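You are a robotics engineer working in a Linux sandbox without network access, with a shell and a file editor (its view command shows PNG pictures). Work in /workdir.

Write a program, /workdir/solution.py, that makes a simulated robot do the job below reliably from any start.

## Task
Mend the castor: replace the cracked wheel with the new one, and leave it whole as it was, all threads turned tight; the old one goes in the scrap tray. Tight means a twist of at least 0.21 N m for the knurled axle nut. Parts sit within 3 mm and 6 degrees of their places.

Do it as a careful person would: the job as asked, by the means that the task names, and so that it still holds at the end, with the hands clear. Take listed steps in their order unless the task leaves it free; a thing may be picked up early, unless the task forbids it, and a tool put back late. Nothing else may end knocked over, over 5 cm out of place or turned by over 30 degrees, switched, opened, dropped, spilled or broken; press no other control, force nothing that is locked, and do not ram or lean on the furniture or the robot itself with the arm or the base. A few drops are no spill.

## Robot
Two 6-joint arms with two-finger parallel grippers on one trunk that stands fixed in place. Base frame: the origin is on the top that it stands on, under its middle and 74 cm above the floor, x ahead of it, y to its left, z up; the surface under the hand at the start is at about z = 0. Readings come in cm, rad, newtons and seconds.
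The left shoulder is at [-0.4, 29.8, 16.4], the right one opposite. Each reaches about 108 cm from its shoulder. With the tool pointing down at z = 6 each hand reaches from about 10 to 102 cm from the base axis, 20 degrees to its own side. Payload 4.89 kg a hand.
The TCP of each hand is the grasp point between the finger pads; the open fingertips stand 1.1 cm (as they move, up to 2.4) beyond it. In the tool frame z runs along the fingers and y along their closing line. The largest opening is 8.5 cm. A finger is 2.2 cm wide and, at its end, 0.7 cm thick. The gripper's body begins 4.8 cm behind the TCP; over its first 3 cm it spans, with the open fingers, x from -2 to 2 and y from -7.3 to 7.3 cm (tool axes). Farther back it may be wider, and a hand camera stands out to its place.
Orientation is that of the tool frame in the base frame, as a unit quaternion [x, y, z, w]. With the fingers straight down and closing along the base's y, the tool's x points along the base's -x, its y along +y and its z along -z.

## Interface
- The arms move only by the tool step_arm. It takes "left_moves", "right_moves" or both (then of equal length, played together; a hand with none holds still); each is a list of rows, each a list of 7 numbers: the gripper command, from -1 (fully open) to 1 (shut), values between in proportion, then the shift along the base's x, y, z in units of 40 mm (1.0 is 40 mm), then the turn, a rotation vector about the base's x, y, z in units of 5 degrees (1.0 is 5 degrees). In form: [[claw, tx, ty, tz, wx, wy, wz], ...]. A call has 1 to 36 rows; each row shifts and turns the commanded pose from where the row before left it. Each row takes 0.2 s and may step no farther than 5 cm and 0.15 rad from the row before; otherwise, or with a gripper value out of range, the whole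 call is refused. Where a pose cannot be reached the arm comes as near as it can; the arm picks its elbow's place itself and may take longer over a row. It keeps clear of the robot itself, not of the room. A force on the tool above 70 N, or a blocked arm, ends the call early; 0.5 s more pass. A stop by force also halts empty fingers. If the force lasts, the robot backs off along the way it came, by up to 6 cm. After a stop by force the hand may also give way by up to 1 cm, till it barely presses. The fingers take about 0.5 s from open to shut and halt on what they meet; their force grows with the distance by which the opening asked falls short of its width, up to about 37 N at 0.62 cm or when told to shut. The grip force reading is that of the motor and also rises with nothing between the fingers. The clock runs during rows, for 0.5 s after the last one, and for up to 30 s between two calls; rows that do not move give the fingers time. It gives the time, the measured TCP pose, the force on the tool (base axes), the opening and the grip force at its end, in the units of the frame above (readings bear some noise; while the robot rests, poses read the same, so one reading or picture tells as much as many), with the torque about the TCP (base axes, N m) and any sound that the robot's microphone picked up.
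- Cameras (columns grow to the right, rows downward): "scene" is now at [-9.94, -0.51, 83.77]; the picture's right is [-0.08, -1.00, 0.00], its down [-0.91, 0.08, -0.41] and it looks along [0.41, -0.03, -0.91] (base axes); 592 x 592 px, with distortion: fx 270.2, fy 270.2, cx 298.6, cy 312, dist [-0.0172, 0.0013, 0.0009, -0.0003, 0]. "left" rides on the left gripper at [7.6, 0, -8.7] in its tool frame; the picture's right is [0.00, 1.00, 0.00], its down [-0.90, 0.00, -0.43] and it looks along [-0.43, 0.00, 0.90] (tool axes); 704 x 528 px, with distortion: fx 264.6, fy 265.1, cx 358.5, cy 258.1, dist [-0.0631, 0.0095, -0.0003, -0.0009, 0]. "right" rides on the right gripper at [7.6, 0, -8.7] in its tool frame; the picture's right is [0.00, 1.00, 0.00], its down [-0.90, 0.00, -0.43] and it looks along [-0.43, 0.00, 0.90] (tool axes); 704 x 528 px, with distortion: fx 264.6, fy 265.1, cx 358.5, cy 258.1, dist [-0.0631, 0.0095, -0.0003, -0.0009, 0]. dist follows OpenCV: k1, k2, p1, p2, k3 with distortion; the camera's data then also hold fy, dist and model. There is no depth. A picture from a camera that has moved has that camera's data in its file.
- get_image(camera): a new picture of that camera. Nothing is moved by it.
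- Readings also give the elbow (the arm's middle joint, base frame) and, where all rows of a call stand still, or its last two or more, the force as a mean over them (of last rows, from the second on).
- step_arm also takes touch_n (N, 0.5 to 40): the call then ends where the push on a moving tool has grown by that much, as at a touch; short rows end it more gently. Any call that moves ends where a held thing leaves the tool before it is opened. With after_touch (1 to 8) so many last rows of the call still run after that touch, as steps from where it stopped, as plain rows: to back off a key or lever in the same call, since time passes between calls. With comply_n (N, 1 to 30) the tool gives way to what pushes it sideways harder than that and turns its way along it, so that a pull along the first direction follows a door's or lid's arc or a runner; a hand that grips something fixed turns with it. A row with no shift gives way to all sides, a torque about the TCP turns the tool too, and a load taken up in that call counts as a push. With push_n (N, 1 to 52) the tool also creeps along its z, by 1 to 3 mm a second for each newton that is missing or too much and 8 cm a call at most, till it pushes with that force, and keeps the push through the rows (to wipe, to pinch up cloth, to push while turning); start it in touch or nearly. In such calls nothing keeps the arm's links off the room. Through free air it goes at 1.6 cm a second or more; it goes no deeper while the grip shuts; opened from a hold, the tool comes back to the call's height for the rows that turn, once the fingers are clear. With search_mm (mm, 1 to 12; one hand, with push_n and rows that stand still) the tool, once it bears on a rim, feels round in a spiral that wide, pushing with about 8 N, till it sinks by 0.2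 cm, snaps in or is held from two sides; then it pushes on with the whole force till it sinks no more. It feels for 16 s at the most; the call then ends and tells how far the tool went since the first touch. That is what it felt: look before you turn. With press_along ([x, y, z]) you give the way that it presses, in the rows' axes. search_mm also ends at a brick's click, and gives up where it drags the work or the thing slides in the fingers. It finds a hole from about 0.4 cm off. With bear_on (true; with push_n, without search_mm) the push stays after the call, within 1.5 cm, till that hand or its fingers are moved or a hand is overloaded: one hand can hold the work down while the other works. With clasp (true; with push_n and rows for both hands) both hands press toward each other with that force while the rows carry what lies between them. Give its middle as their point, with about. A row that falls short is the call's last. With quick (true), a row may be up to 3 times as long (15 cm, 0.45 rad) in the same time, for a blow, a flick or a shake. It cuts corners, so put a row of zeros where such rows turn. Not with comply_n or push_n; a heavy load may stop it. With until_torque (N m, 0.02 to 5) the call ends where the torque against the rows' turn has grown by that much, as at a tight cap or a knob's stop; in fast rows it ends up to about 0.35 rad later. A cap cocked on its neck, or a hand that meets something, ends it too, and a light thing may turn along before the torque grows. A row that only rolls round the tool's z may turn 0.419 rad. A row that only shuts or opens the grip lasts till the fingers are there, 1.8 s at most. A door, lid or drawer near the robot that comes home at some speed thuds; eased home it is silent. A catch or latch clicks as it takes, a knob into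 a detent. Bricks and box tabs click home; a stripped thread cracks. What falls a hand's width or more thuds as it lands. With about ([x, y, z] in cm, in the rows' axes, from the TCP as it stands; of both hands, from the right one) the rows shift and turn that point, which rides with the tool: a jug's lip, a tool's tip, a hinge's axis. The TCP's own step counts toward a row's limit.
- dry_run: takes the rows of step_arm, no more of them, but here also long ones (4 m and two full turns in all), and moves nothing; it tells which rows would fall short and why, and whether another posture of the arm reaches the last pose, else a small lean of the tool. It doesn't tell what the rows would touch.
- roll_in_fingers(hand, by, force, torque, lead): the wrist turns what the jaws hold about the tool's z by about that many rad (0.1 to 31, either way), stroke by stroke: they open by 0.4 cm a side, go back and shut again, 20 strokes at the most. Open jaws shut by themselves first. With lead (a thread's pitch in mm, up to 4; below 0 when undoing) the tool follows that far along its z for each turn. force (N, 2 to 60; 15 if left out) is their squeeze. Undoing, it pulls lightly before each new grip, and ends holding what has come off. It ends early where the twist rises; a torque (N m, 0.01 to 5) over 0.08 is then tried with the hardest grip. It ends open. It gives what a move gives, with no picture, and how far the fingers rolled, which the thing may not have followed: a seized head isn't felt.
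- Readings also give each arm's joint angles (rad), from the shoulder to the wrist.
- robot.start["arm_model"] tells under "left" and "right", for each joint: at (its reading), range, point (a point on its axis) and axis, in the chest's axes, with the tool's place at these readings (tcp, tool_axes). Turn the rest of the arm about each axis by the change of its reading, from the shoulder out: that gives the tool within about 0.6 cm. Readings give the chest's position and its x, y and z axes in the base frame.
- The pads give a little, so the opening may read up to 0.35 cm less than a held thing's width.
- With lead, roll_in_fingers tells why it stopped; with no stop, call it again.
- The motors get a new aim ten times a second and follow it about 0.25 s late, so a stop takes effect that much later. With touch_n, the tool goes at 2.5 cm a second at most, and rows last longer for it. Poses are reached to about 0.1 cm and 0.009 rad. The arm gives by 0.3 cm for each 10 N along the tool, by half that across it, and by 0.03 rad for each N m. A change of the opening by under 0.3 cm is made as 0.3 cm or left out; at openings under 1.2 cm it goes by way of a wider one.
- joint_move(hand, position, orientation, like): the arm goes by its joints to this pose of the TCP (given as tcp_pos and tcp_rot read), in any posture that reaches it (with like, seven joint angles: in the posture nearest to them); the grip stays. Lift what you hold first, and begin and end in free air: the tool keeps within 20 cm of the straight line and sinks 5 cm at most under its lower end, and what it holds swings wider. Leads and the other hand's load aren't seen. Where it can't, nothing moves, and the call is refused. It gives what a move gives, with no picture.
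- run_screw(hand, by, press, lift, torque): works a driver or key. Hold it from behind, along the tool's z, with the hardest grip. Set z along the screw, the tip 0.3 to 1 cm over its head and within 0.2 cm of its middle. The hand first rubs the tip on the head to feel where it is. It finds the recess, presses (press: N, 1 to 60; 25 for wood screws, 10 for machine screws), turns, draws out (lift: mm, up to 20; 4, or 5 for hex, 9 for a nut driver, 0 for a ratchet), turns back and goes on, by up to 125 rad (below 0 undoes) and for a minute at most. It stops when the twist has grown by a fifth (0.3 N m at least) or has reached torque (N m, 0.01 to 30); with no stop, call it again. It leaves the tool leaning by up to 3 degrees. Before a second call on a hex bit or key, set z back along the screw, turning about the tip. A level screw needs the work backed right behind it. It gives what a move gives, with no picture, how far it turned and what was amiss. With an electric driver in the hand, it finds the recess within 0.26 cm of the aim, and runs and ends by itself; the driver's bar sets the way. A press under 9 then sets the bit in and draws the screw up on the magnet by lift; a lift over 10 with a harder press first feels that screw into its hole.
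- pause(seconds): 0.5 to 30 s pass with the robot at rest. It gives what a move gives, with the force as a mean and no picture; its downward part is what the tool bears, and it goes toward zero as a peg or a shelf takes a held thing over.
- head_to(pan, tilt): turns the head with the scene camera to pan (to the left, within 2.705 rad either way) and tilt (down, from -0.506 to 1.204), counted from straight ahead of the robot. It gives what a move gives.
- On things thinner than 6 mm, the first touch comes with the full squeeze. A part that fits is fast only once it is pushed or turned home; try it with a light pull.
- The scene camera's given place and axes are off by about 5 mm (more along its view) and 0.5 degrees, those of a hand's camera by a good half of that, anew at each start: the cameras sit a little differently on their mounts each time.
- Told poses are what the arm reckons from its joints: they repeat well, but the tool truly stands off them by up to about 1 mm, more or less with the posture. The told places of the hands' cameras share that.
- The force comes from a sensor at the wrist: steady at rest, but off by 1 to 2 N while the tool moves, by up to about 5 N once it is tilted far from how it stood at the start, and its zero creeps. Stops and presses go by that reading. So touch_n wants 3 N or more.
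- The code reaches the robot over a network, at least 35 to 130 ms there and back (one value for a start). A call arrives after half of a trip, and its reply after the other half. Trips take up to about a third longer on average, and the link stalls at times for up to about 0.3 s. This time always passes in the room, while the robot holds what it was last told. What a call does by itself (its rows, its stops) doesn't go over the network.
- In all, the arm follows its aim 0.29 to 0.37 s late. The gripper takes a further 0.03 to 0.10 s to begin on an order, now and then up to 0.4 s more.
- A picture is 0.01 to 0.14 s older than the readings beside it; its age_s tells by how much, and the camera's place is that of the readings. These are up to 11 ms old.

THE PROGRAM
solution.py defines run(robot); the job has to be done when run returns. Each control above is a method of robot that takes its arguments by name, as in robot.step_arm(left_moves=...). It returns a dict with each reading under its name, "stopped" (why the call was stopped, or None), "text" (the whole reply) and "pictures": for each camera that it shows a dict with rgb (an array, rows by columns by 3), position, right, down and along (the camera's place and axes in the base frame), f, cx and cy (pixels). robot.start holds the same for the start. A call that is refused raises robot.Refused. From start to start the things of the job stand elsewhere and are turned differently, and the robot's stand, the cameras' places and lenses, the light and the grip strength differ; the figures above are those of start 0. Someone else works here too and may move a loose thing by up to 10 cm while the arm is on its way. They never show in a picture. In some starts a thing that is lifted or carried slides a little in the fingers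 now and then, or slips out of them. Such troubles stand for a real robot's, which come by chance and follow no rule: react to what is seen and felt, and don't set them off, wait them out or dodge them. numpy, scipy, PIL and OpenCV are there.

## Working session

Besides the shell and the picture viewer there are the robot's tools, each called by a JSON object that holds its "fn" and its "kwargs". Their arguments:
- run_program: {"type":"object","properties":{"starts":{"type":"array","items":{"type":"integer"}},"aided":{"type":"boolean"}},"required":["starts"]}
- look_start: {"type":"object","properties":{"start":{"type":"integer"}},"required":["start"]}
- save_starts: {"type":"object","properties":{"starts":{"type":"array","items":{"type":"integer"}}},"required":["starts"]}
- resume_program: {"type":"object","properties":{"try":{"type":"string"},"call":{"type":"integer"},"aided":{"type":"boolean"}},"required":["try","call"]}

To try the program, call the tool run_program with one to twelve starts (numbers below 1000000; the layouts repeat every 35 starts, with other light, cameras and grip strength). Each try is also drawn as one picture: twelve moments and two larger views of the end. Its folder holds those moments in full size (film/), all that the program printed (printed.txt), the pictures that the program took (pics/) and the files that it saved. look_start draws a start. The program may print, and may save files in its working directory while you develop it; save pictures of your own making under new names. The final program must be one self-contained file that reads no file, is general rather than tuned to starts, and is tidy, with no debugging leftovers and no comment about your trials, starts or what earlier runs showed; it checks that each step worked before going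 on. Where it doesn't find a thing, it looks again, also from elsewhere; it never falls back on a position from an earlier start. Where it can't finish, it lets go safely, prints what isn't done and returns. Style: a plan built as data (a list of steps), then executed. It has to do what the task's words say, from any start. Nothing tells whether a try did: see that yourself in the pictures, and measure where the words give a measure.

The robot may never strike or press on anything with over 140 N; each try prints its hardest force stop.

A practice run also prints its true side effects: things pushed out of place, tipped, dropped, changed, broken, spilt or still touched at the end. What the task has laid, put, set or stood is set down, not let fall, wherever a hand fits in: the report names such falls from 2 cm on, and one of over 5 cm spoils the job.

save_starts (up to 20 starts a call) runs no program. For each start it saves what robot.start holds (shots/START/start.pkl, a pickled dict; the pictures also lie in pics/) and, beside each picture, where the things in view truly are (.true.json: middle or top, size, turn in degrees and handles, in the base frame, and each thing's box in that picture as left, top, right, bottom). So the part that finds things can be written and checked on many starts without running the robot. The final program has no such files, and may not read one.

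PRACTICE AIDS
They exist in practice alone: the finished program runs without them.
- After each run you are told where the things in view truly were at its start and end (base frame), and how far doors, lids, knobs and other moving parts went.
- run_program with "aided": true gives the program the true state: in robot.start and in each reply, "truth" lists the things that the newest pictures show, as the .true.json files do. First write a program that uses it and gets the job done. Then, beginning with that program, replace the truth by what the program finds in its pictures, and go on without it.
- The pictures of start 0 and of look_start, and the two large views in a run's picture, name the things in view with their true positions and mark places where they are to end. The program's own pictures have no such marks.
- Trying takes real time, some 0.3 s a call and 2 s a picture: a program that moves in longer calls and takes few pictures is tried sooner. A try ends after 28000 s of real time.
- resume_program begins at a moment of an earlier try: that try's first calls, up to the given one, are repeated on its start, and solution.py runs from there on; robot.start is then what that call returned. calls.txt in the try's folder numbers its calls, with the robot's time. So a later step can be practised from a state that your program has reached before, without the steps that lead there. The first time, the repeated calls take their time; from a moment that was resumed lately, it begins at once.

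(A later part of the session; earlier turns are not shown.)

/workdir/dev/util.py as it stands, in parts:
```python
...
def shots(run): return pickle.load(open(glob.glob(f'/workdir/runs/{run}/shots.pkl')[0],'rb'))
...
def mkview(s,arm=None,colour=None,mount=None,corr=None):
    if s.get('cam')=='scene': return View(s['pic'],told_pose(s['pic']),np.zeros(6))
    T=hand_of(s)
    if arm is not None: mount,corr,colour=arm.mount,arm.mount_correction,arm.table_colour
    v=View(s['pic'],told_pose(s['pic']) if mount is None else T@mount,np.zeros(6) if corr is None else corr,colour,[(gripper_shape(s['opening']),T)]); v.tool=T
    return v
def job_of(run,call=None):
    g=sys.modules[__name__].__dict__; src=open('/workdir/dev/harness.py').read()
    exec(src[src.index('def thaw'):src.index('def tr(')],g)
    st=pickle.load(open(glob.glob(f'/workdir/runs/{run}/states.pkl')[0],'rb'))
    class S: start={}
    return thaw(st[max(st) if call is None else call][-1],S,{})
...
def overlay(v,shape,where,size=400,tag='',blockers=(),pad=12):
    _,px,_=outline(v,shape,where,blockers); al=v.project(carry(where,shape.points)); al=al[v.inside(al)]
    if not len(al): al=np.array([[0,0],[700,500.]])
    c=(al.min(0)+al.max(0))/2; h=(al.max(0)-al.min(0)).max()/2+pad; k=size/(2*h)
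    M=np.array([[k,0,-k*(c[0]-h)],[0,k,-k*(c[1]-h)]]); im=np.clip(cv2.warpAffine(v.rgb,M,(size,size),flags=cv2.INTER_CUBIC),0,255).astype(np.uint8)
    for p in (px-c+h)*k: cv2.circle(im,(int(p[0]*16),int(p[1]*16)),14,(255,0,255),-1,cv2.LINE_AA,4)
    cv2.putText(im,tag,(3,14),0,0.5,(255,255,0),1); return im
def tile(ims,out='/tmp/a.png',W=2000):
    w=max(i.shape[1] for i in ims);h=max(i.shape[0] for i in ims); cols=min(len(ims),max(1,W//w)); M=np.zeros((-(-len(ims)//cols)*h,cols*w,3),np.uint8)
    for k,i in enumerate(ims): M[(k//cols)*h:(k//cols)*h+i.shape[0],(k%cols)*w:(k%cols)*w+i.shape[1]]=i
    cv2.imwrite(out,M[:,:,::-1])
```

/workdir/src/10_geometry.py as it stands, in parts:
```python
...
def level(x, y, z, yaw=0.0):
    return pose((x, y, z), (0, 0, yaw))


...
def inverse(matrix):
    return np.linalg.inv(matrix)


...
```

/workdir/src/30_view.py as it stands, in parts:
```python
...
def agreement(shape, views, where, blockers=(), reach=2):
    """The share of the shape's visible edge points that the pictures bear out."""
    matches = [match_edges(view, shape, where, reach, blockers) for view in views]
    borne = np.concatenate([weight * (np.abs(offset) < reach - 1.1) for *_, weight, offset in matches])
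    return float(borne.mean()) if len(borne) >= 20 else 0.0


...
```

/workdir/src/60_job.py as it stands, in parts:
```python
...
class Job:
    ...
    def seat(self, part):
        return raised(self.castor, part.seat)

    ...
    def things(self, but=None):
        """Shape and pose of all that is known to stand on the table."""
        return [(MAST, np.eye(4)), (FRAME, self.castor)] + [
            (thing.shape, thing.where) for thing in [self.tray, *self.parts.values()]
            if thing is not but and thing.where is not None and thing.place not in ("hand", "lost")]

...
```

```bash
cd /workdir && ls runs | tail -5 && for r in 018_start26 018_start0 018_start7; do echo == $r; awk '/STEP 11 /,0' runs/$r/log.txt | grep -n "STEP\|touch_n': 6\|in hand\|>>>" | cut -c1-170 | head -48; done
```

```text
016_start7
017_start3
018_start0
018_start26
018_start7
== 018_start26
1:STATE STEP 11 fit the new wheel after call 262
42:     in hand [0.068 0.009 0.008] [-0.    -0.003 -0.   ]
48:     in hand [ 0.052 -0.001  0.008] [-0.    -0.003  0.   ]
55:  #293 t427 l36 {'touch_n': 6} [26.83, 14.16, 9.32] y-0.786 t0.003 F [-0.3, -0.5, 0.1] Tz 0.0 o 3.64  
56:  #294 t430 l14 {'touch_n': 6} [26.83, 14.17, 7.23] y-0.788 t0.003 F [-0.2, -0.4, 1.1] Tz 0.02 o 3.64 the force on the tool changed by as much 
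62:STATE STEP 12 fit the brake block after call 298
99:     in hand [ 0.015 -0.002 -1.234] [ 0.001  0.012 -0.001]
105:     in hand [ 0.016 -0.002 -1.234] [0.001 0.012 0.001]
153:     in hand [0.014 0.008 0.032] [0.002 0.001 0.002]
159:     in hand [0.014 0.005 0.032] [ 0.002  0.001 -0.   ]
166:  #358 t500 l36 {'touch_n': 6} [24.35, 16.68, 11.16] y-0.788 t0.002 F [-0.7, 0.1, 0.5] Tz 0.02 o 4.19 the force on the tool changed by as much 
169:  #361 t503 l24 {'touch_n': 6} [24.46, 16.6, 11.32] y-0.788 t0.002 F [-0.7, 0.2, 1.1] Tz 0.02 o 4.19 the force on the tool changed by as much 
172:  #364 t510 l25 {'touch_n': 6} [24.35, 16.72, 7.59] y-0.788 t0.002 F [-0.4, -0.6, 1.5] Tz 0.0 o 4.19 the force on the tool changed by as much 
178:STATE STEP 13 fit the outer wheel after call 368
208:>>> Trouble in the step 'fit the outer wheel': the outer wheel has moved
250:     in hand [ 0.066  0.012 -0.022] [-0.    -0.002  0.   ]
258:     in hand [ 0.067 -0.    -0.022] [-0.    -0.002  0.   ]
265:  #410 t573 l33 {'touch_n': 6} [26.87, 14.14, 10.66] y-0.792 t0.006 F [-0.9, -0.2, 1.2] Tz 0.04 o 3.6 the force on the tool changed by as much 
271:STATE STEP 14 fit the thread guard after call 414
311:     in hand [-0.04   0.003 -0.007] [0.    0.002 0.   ]
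317:     in hand [-0.033 -0.    -0.007] [-0.     0.002 -0.   ]
324:  #442 t612 l23 {'touch_n': 6} [26.9, 14.12, 10.55] y-0.786 t0.006 F [-0.6, -0.4, 2.0] Tz 0.0 o 4.68 the force on the tool changed by as much 
330:STATE STEP 15 fit the fork plate after call 446
368:     in hand [ 0.017  0.015 -0.016] [ 0.004 -0.    -0.   ]
374:     in hand [ 0.02   0.    -0.016] [ 0.004 -0.     0.001]
381:  #474 t646 l18 {'touch_n': 6} [29.77, 11.16, 11.89] y-0.786 t0.000 F [-0.8, -0.4, 1.9] Tz 0.02 o 3.6 the force on the tool changed by as much 
387:STATE STEP 16 fit the washer after call 478
428:     in hand [ 0.059  0.001 -0.043] [ 0.    -0.002  0.   ]
434:     in hand [ 0.088  0.002 -0.043] [ 0.    -0.002  0.   ]
441:  #507 t684 l14 {'touch_n': 6} [26.82, 14.16, 12.56] y-0.786 t0.004 F [-0.6, -0.1, 1.5] Tz 0.02 o 2.56 the force on the tool changed by as much 
447:>>> Trouble in the step 'fit the washer': the washer isn't seen where it was put
474:>>> inspect washer astray [29.9  8.8  3.7] 98 true ([26.9, 14.1, 10.4], 0)
476:>>> Trouble in the step 'fit the washer': the hand can't get at the washer
479:>>> Trouble in the step 'fit the washer': the hand can't get at the washer
482:>>> Trouble in the step 'fit the washer': the hand can't get at the washer
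485:>>> Trouble in the step 'fit the washer': the hand can't get at the washer
488:>>> Trouble in the step 'fit the washer': the hand can't get at the washer
491:>>> Trouble in the step 'fit the washer': the hand can't get at the washer
494:>>> Trouble in the step 'fit the washer': the hand can't get at the washer
495:STATE STEP 16 let go safely after call 538
498:>>> Not done: fit the washer; screw on the nut; tighten the nut; lift the hand clear
== 018_start0
1:STATE STEP 11 fit the new wheel after call 286
29:>>> Trouble in the step 'fit the new wheel': the new wheel has moved
71:     in hand [0.01  0.021 0.028] [0.    0.004 0.   ]
77:     in hand [0.006 0.023 0.028] [0.    0.004 0.   ]
84:  #326 t490 r36 {'touch_n': 6} [28.19, -15.57, 9.29] y0.780 t0.000 F [0.3, 0.8, -0.2] Tz 0.01 o 3.8  
85:  #327 t494 r14 {'touch_n': 6} [28.21, -15.55, 7.17] y0.780 t0.000 F [0.6, 0.1, 0.6] Tz 0.02 o 3.8 the force on the tool changed by as much 
91:STATE STEP 12 fit the brake block after call 331
131:     in hand [-7.122 -0.007 -0.024] [-0.009 -0.006 -3.141]
137:     in hand [-7.129 -0.005 -0.024] [-0.009 -0.006 -3.141]
145:     in hand [-7.137 -0.005 -0.024] [0.009 0.006 3.142]
152:     in hand [-7.135 -0.004 -0.024] [-0.009 -0.006 -3.141]
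159:     in hand [-7.133 -0.002 -0.024] [-0.009 -0.006 -3.141]
166:     in hand [-7.133 -0.001 -0.024] [-0.009 -0.006 -3.141]
170:>>> Trouble in the step 'fit the brake block': stopped in row 4 (right hand): the held thing left the tool; the commanded pose is now the measured one
197:>>> inspect brake block table [ 61.6 -39.6   1. ] 0 true ([62.0, -38.5, 1.0], 0)
237:     in hand [ 0.072 -0.001  0.043] [ 0.006  0.001 -0.007]
243:     in hand [ 0.066 -0.004  0.043] [ 0.006  0.001 -0.01 ]
250:  #425 t612 r36 {'touch_n': 6} [25.62, -18.18, 7.64] y0.797 t0.002 F [0.0, -0.1, 0.2] Tz 0.01 o 4.2  
251:  #426 t613 r4 {'touch_n': 6} [25.66, -18.16, 7.57] y0.797 t0.002 F [0.1, 0.3, 0.8] Tz 0.02 o 4.2 the force on the tool changed by as much 
257:STATE STEP 13 fit the outer wheel after call 430
295:     in hand [ 0.05   0.02  -0.062] [ 0.    -0.002 -0.   ]
301:     in hand [ 0.053  0.014 -0.062] [ 0.    -0.002 -0.   ]
308:  #458 t656 r33 {'touch_n': 6} [28.15, -15.59, 10.66] y0.784 t0.000 F [0.8, 0.6, 0.7] Tz 0.0 o 3.72 the force on the tool changed by as much 
314:STATE STEP 14 fit the thread guard after call 462
354:     in hand [-0.006  0.017 -0.027] [-0.  0.  0.]
360:     in hand [-0.004  0.016 -0.027] [-0.  0.  0.]
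367:  #490 t698 r23 {'touch_n': 6} [28.18, -15.56, 10.56] y0.781 t0.002 F [0.4, -0.1, 1.0] Tz 0.0 o 4.76 the force on the tool changed by as much 
373:STATE STEP 15 fit the fork plate after call 494
411:     in hand [ 0.05   0.025 -0.048] [ 0.002 -0.001 -0.003]
417:     in hand [ 0.06   0.018 -0.048] [ 0.002 -0.001 -0.002]
424:  #522 t736 r18 {'touch_n': 6} [31.11, -12.61, 11.9] y0.781 t0.002 F [0.0, 0.3, 0.3] Tz 0.0 o 3.6 the force on the tool changed by as much 
430:STATE STEP 16 fit the washer after call 526
471:     in hand [0.091 0.001 0.017] [0.    0.001 0.   ]
477:     in hand [0.109 0.017 0.017] [0.    0.001 0.   ]
484:  #555 t776 r14 {'touch_n': 6} [28.09, -15.64, 12.53] y0.778 t0.004 F [0.2, -0.3, 0.5] Tz 0.01 o 2.6 the force on the tool changed by as much 
490:>>> Trouble in the step 'fit the washer': the washer isn't seen where it was put
517:>>> inspect washer axle [ 28.2 -15.6  10.4] 0 true ([28.3, -15.6, 10.4], 0)
532:     in hand [-0.036  0.004  0.037] [ 0.    -0.002 -0.   ]
538:     in hand [0.028 0.007 0.037] [ 0.    -0.002 -0.   ]
545:  #595 t835 r14 {'touch_n': 6} [28.19, -15.61, 12.52] y0.780 t0.004 F [0.1, -0.1, 1.2] Tz 0.0 o 2.68 the force on the tool changed by as much 
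551:>>> Trouble in the step 'fit the washer': the washer isn't seen where it was put
578:>>> inspect washer astray [ 31.2 -10.1   3.6] 82 true ([28.3, -15.6, 10.4], 0)
580:>>> Trouble in the step 'fit the washer': the hand can't get at the washer
583:>>> Trouble in the step 'fit the washer': the hand can't get at the washer
586:>>> Trouble in the step 'fit the washer': the hand can't get at the washer
589:>>> Trouble in the step 'fit the washer': the hand can't get at the washer
592:>>> Trouble in the step 'fit the washer': the hand can't get at the washer
595:>>> Trouble in the step 'fit the washer': the hand can't get at the washer
== 018_start7
1:STATE STEP 11 fit the new wheel after call 295
41:     in hand [-0.024 -0.003  0.008] [0.    0.006 0.   ]
47:     in hand [-0.035 -0.004  0.008] [0.    0.006 0.   ]
54:  #323 t471 l36 {'touch_n': 6} [26.91, 14.14, 9.35] y-0.778 t0.004 F [-0.3, 0.5, -0.7] Tz -0.01 o 3.76  
55:  #324 t474 l14 {'touch_n': 6} [26.91, 14.15, 7.22] y-0.778 t0.004 F [-0.6, 0.4, 0.7] Tz -0.01 o 3.76 the force on the tool changed by as much 
61:STATE STEP 12 fit the brake block after call 328
97:>>> Trouble in the step 'fit the brake block': stopped in row 6 (left hand): the held thing left the tool; the commanded pose is now the measured one
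125:>>> inspect brake block table [ 23.9 -11.    1. ] 0 true ([24.7, -11.8, 1.0], 0)
165:     in hand [-0.076  0.008  0.014] [-0.001 -0.003 -0.002]
171:     in hand [-0.073 -0.001  0.014] [-0.001 -0.003 -0.001]
178:  #387 t562 l36 {'touch_n': 6} [24.48, 16.57, 11.24] y-0.784 t0.002 F [-0.5, 0.7, 0.0] Tz 0.0 o 4.22 the force on the tool changed by as much 
181:  #390 t565 l24 {'touch_n': 6} [24.58, 16.53, 11.36] y-0.784 t0.002 F [-0.8, 0.5, 0.4] Tz 0.0 o 4.22 the force on the tool changed by as much 
184:  #393 t572 l25 {'touch_n': 6} [24.42, 16.63, 7.62] y-0.784 t0.002 F [-0.5, 0.4, -0.3] Tz 0.0 o 4.22 the force on the tool changed by as much 
190:STATE STEP 13 fit the outer wheel after call 397
228:     in hand [-0.024  0.    -0.042] [-0.    -0.003 -0.   ]
234:     in hand [-0.024 -0.001 -0.042] [-0.    -0.003 -0.   ]
241:  #425 t613 l33 {'touch_n': 6} [26.94, 14.15, 10.66] y-0.784 t0.004 F [-0.2, 0.4, 0.6] Tz -0.01 o 3.8 the force on the tool changed by as much 
247:STATE STEP 14 fit the thread guard after call 429
285:     in hand [-0.06   0.004 -0.007] [ 0.     0.004 -0.   ]
291:     in hand [-0.051 -0.003 -0.007] [0.    0.004 0.   ]
298:  #457 t651 l23 {'touch_n': 6} [26.96, 14.13, 10.54] y-0.789 t0.002 F [-0.4, 0.4, 0.5] Tz 0.0 o 4.79 the force on the tool changed by as much 
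304:STATE STEP 15 fit the fork plate after call 461
344:     in hand [ 0.027  0.006 -0.022] [ 0.002  0.001 -0.002]
350:     in hand [ 0.043  0.003 -0.022] [ 0.002  0.001 -0.002]
357:  #489 t689 l18 {'touch_n': 6} [29.85, 11.21, 11.93] y-0.781 t0.002 F [-0.4, 0.3, 0.4] Tz 0.0 o 3.61 the force on the tool changed by as much 
363:STATE STEP 16 fit the washer after call 493
404:     in hand [ 0.063 -0.002 -0.064] [-0.     0.003  0.   ]
415:     in hand [-0.156 -0.017  0.239] [-0.002  0.096  0.   ]
417:>>> Trouble in the step 'fit the washer': the washer has slid in the fingers
423:     in hand [-0.149 -0.004  0.238] [-0.002  0.096  0.   ]
474:     in hand [ 0.067 -0.011 -0.013] [ 0.    -0.002 -0.   ]
480:     in hand [ 0.055 -0.016 -0.013] [ 0.    -0.002 -0.   ]
487:  #559 t778 l14 {'touch_n': 6} [26.95, 14.18, 12.56] y-0.786 t0.004 F [-0.5, 0.1, 0.1] Tz 0.0 o 2.7 the force on the tool changed by as much 
493:>>> Trouble in the step 'fit the washer': the washer isn't seen where it was put
520:>>> inspect washer astray [29.8  8.8  4. ] 99 true ([26.9, 14.2, 10.4], 0)
522:>>> Trouble in the step 'fit the washer': the hand can't get at the washer
525:>>> Trouble in the step 'fit the washer': the hand can't get at the washer
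528:>>> Trouble in the step 'fit the washer': the hand can't get at the washer
531:>>> Trouble in the step 'fit the washer': the hand can't get at the washer
534:>>> Trouble in the step 'fit the washer': the hand can't get at the washer
537:>>> Trouble in the step 'fit the washer': the hand can't get at the washer
538:STATE STEP 16 let go safely after call 588
541:>>> Not done: fit the washer; screw on the nut; tighten the nut; lift the hand clear
```

View /workdir/runs/018_start0/film.png

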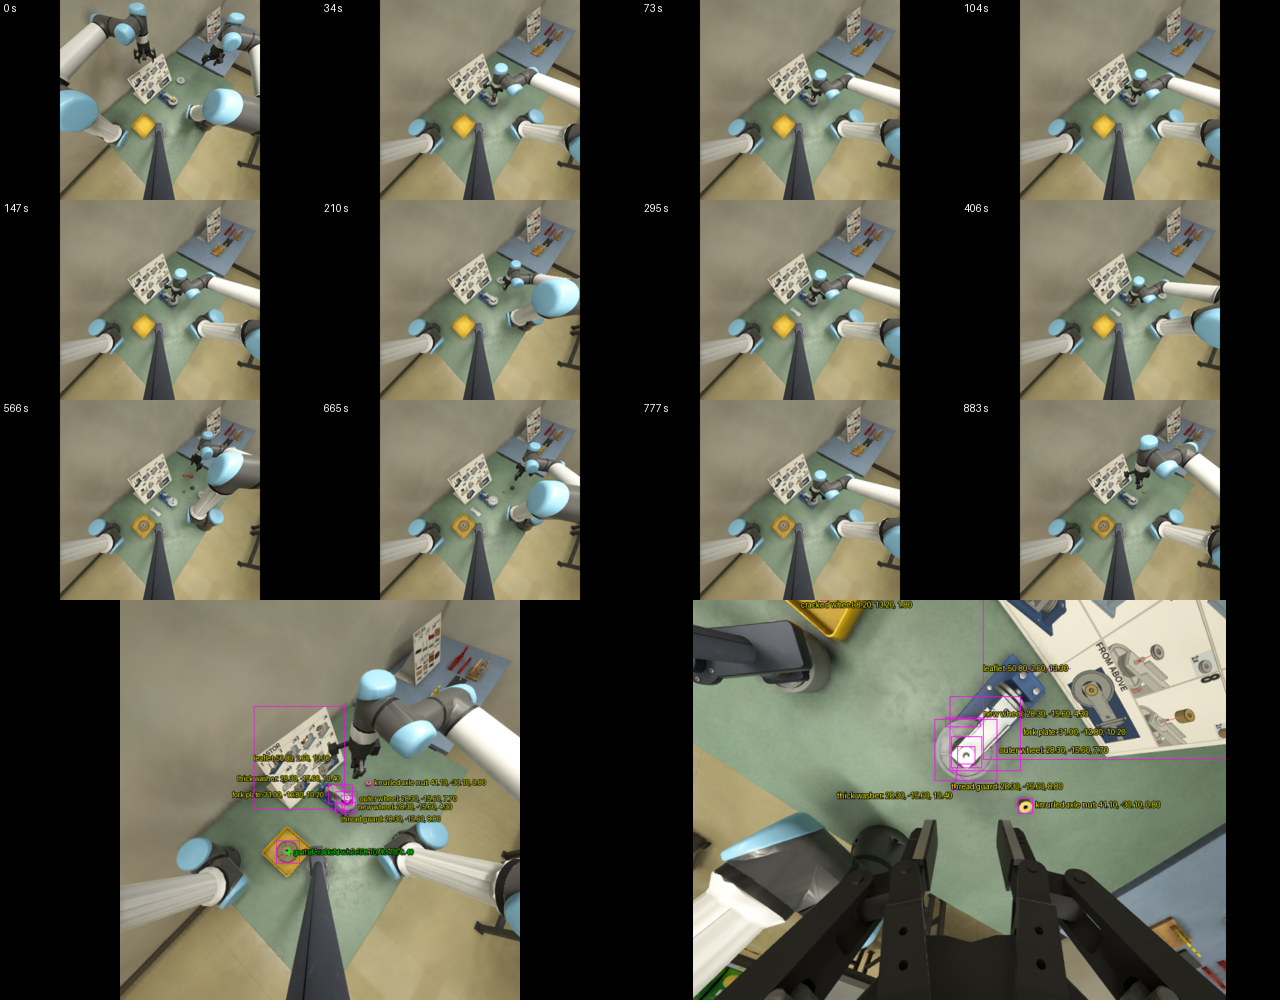

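```bash
cd /workdir && awk '/STEP 12 /,/STEP 13/' runs/018_start0/log.txt | grep -v "align\|colours" | cut -c1-190 | head -62; cat > dev/d9.py <<'EOF'
from util import *
ims=[]
for run in ('018_start0','018_start7','018_start26'):
    job=job_of(run); S=shots(run); p=job.parts['washer']; w=job.seat(p)
    idx=[i for i,s in enumerate(S) if 'fit the washer' in s['tag']][-4:]
    idx=[[i for i,s in enumerate(S) if 'fit the fork' in s['tag']][-1]]+idx
    for i in idx:
        v=mkview(S[i],arm=job.arm); q=agreement(p.shape,[v],w,job.things(but=p))
        im=overlay(v,p.shape,w,size=380,tag=f'{run} {i} {q:.2f}',pad=25); ims.append(im)
tile(ims,W=1900)
EOF
cd dev && python3 d9.py
```

```text
STATE STEP 12 fit the brake block after call 331
  #332 t499 r2  [28.13, -15.56, 18.06] y0.780 t0.000 F [0.1, 0.2, 0.0] Tz -0.01 o 5.53  
  #334 t507 r33  [33.06, -27.99, 18.02] y-2.364 t0.004 F [0.1, 0.5, 0.4] Tz 0.0 o 5.53  
  #336 image right (shot 47)
     search [(0.98, [36.0, -25.0]), (0.74, [31.3, -26.3]), (0.73, [34.7, -29.2]), (0.46, [19.6, -30.1])]
  #337 t510 r3  [33.04, -27.91, 6.71] y-2.362 t0.003 F [0.4, -0.1, 0.6] Tz 0.01 o 5.53  
  #339 image right (shot 48)
     search [(0.98, [35.6, -25.4]), (0.75, [41.5, -19.9]), (0.73, [31.8, -29.2]), (0.72, [35.2, -29.2])]
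  #340 t513 r1  [33.05, -27.96, 5.32] y-2.362 t0.003 F [0.0, 0.4, 0.9] Tz -0.01 o 5.53  
  #341 t514 r1  [33.02, -27.95, 5.62] y-2.362 t0.003 F [0.3, 0.3, 0.3] Tz -0.01 o 5.53  
  #342 t515 r1  [33.05, -27.95, 5.33] y-2.362 t0.003 F [0.1, 0.0, 0.8] Tz 0.01 o 5.53  
  #343 t516 r1  [33.04, -27.94, 5.0] y-2.362 t0.004 F [0.4, -0.1, 0.7] Tz 0.01 o 5.53  
  #344 t517 r1  [33.07, -27.92, 4.71] y-2.362 t0.007 F [0.3, 0.5, 1.0] Tz 0.0 o 5.53  
  #345 t519 r7 {'touch_n': 4.0} [33.1, -27.96, 2.71] y-2.362 t0.007 F [0.3, 0.2, 0.7] Tz 0.0 o 5.53  
  #346 t521 r2  [33.12, -27.96, 2.73] y-2.362 t0.007 F [-0.1, 0.5, 3.1] Tz 0.01 o 4.2  
  #347 t523 r6 {'touch_n': 12} [33.07, -27.93, 5.63] y-2.362 t0.007 F [-0.6, 0.3, -0.5] Tz -0.01 o 4.2  
  #348 t524 r4  [33.12, -27.95, 18.03] y-2.362 t0.007 F [0.1, -0.5, -0.2] Tz 0.0 o 4.2  
  #350 image right (shot 49)
     in hand [-7.122 -0.007 -0.024] [-0.009 -0.006 -3.141]
     TRUTH brake block [36.5, -24.7, 16.3] yaw -45.0 tilt 0 [15.3, 17.3]
  #352 t527 r1  [32.99, -28.04, 17.96] y-2.362 t0.007 F [0.5, 0.6, 0.0] Tz 0.0 o 4.2  
  #354 image right (shot 50)
     in hand [-7.129 -0.005 -0.024] [-0.009 -0.006 -3.141]
     TRUTH brake block [36.4, -24.8, 16.3] yaw -45.0 tilt 0 [15.3, 17.3]
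  #356 image right (shot 51)
  #357 dry right hand would fall short: row 21, 22 (row 21: joint 6 at its end (1 is at the shoulder); short by 0.2 cm and 0.07 rad; another posture of the arm reaches the last pose)
  #359 t532 r5  [51.02, -30.03, 17.99] y-2.362 t0.007 F [-0.6, -0.3, 0.0] Tz -0.01 o 4.2  
  #361 image right (shot 52)
     in hand [-7.137 -0.005 -0.024] [0.009 0.006 3.142]
     TRUTH brake block [54.4, -26.7, 16.2] yaw -45.0 tilt 0 [15.2, 17.2]
  #363 image right (shot 53)
  #365 t536 r3  [42.97, -23.98, 17.93] y-2.362 t0.007 F [0.3, 0.0, -0.2] Tz 0.0 o 4.2  
  #367 image right (shot 54)
     in hand [-7.135 -0.004 -0.024] [-0.009 -0.006 -3.141]
     TRUTH brake block [46.4, -20.7, 16.2] yaw -45.0 tilt 0 [15.2, 17.2]
  #369 image right (shot 55)
  #371 t541 r5  [53.05, -36.06, 17.97] y-2.362 t0.007 F [-0.2, -0.1, 0.1] Tz 0.0 o 4.2  
  #373 image right (shot 56)
     in hand [-7.133 -0.002 -0.024] [-0.009 -0.006 -3.141]
     TRUTH brake block [56.4, -32.7, 16.3] yaw -45.0 tilt 0 [15.3, 17.3]
  #375 image right (shot 57)
  #377 t546 r3  [59.04, -31.95, 17.97] y-2.362 t0.007 F [0.3, 0.2, -0.2] Tz -0.02 o 4.2  
  #379 image right (shot 58)
     in hand [-7.133 -0.001 -0.024] [-0.009 -0.006 -3.141]
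     TRUTH brake block [62.4, -28.7, 16.3] yaw -45.0 tilt 0 [15.3, 17.3]
  #381 image right (shot 59)
  #383 t550 r4  [54.97, -42.05, 17.98] y-2.362 t0.004 F [0.6, 0.2, 0.0] Tz 0.0 o 3.12 the held thing left the tool; the comman ['heard: thud']
>>> Trouble in the step 'fit the brake block': stopped in row 4 (right hand): the held thing left the tool; the commanded pose is now the measured one
STATE recover after call 383
  #385 t553 r2  [54.98, -42.04, 17.97] y-2.362 t0.002 F [0.5, 0.4, 0.3] Tz 0.0 o 8.52  
STATE inspect after call 385
  #387 t554 r1  [57.47, -39.5, 17.94] y-2.312 t0.003 F [0.0, 0.2, 0.6] Tz -0.01 o 8.52  
  #389 image right (shot 60)
  #391 t560 r18  [57.48, -39.54, 17.97] y-0.212 t0.004 F [0.8, 0.2, 0.6] Tz 0.0 o 8.52  
  #393 image right (shot 61)
  #395 t566 r18  [57.49, -39.53, 17.97] y1.885 t0.003 F [-0.3, 0.0, 1.0] Tz 0.0 o 8.52  
  #397 image right (shot 62)
     TRUTH brake block [62.0, -38.5, 1.0] yaw -13.0 tilt 0 [0.0, 2.0]
>>> inspect brake block table [ 61.6 -39.6   1. ] 0 true ([62.0, -38.5, 1.0], 0)
  #398 t573 r2  [57.5, -39.53, 17.96] y1.882 t0.003 F [-0.6, 0.2, 0.7] Tz 0.0 o 5.53  
  #400 t575 r6  [60.75, -43.06, 18.01] y1.333 t0.004 F [0.3, 0.4, 0.8] Tz 0.01 o 5.53  
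  #402 image right (shot 63)
```

View /tmp/a.png

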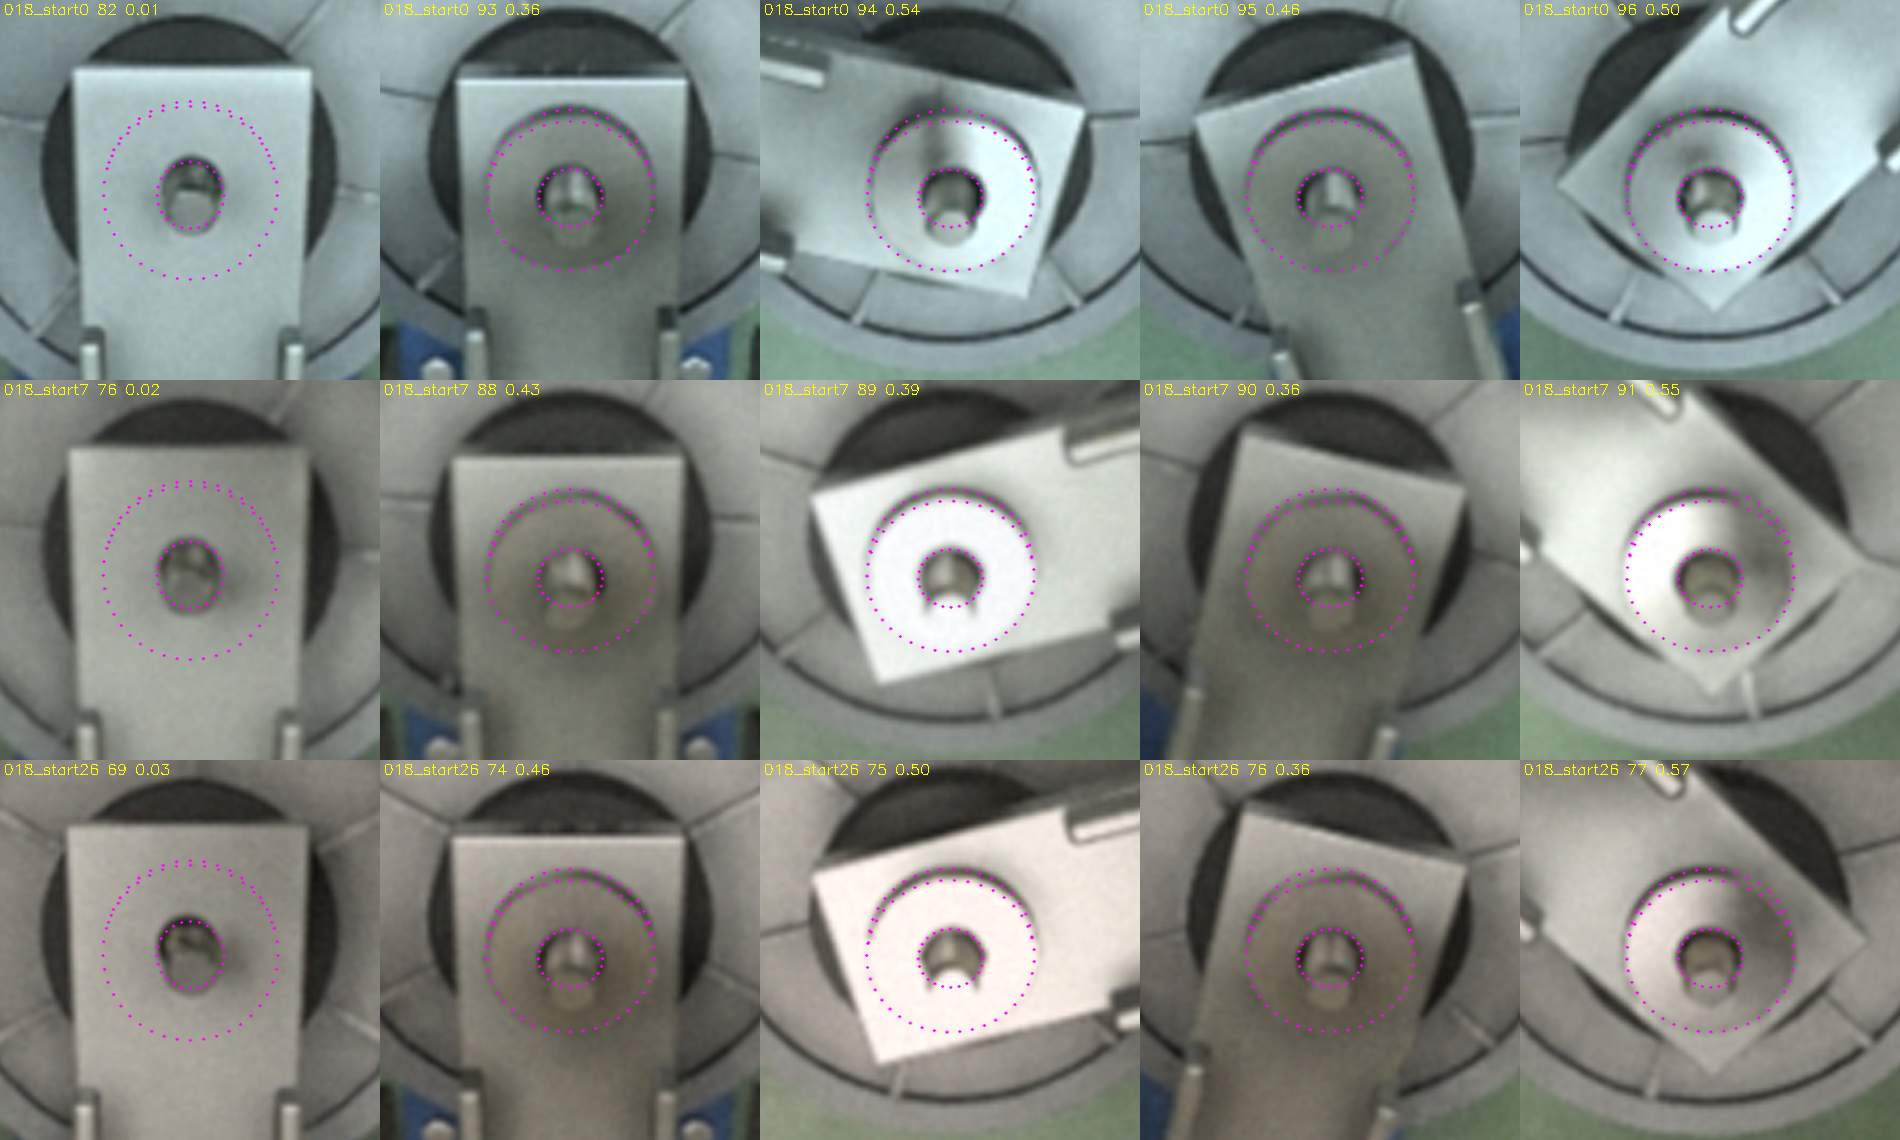

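```bash
cd /workdir && awk '/STEP 16 fit/,0' runs/018_start7/log.txt | cut -c1-170 | sed -n 38,62p; cat > dev/d9.py <<'EOF'
from util import *
ims=[]
run='018_start7'; job=job_of(run); S=shots(run); p=job.parts['washer']
idx=[i for i,s in enumerate(S) if 'fit the washer' in s['tag']]
for i in idx[2:5]:
    v=mkview(S[i],arm=job.arm); w=v.tool@level(0.06,0,-0.06)@inverse(p.grip); ims.append(overlay(v,p.shape,w,size=480,tag=f'{i} {agreement(p.shape,[v],w):.2f}',pad=25))
for i in idx[-3:]:
    v=mkview(S[i],arm=job.arm); ims.append(overlay(v,p.shape,p.where,size=480,tag=f'{i} false',pad=35,blockers=job.things(but=p)))
run='018_start0'; job=job_of(run); S=shots(run)
for i in (53,57): ims.append(cv2.resize(S[i]['pic']['rgb'],(480,360)))
tile(ims,W=1920)
EOF
cd dev && python3 d9.py
```

```text
  #511 t722 l4  [33.7, 22.19, 18.02] y0.926 t0.006 F [-1.0, -0.1, -1.1] Tz 0.0 o 2.55  
  #513 image left (shot 79)
     align [33.672 22.167 15.686] yaw 0.926 tilt 0.007 agree 0.96 change [-0.053 -0.034  0.176] [-0.003 -0.007  0.   ]
     align [33.733 22.253 15.51 ] yaw 0.926 tilt 0.005 agree 0.82 change [ 0.052 -0.032  0.   ] [-0. -0.  0.]
     in hand [ 0.063 -0.002 -0.064] [-0.     0.003  0.   ]
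     TRUTH thick washer [33.8, 22.3, 15.8] yaw 162.0 tilt 0 [15.5, 16.0]
  #514 t726 l14  [26.83, 14.27, 18.01] y-0.777 t0.003 F [-0.6, 0.7, -0.8] Tz -0.01 o 2.55  
  #516 image left (shot 80)
     align [26.848 14.29  15.617] yaw -0.777 tilt 0.006 agree 0.48 change [-0.064  0.024  0.097] [-0.005 -0.001 -0.   ]
     align [26.709 14.371 15.822] yaw -0.777 tilt 0.094 agree 0.59 change [-0.221 -0.015  0.269] [-0.002 -0.056  0.   ]
     align [27.045 14.139 15.306] yaw -0.777 tilt 0.118 agree 0.46 change [ 0.107  0.055 -0.235] [-0.009  0.033 -0.   ]
     align [26.721 14.485 15.467] yaw -0.777 tilt 0.326 agree 0.40 change [-0.159  0.074 -0.132] [ 0.001 -0.024  0.   ]
     align [27.11  14.012 15.526] yaw -0.777 tilt 0.369 agree 0.42 change [ 0.204  0.01  -0.086] [ 0.004 -0.019 -0.   ]
     align [26.645 14.526 15.518] yaw -0.778 tilt 0.554 agree 0.38 change [-0.149  0.05  -0.164] [-0.004 -0.046 -0.   ]
     align [27.137 13.972 15.666] yaw -0.776 tilt 0.599 agree 0.41 change [ 0.226  0.    -0.037] [-0.001  0.001  0.   ]
     in hand [-0.156 -0.017  0.239] [-0.002  0.096  0.   ]
     TRUTH thick washer [26.9, 14.2, 15.8] yaw 64.0 tilt 0 [15.5, 16.1]
>>> Trouble in the step 'fit the washer': the washer has slid in the fingers
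STATE recover after call 516
  #519 t731 l7  [34.91, 32.03, 17.95] y-0.787 t0.092 F [-0.6, 0.0, -0.4] Tz 0.0 o 2.55  
  #521 image left (shot 81)
     align [34.956 31.968 15.756] yaw -0.786 tilt 0.002 agree 0.59 change [ 0.017  0.013 -0.011] [-0.001 -0.007  0.   ]
     align [34.949 31.976 15.767] yaw -0.786 tilt 0.005 agree 0.59 change [ 0.007  0.013 -0.   ] [-0. -0. -0.]
     in hand [-0.149 -0.004  0.238] [-0.002  0.096  0.   ]
     TRUTH thick washer [35.1, 31.8, 15.8] yaw 63.0 tilt 5 [15.4, 16.2]
```

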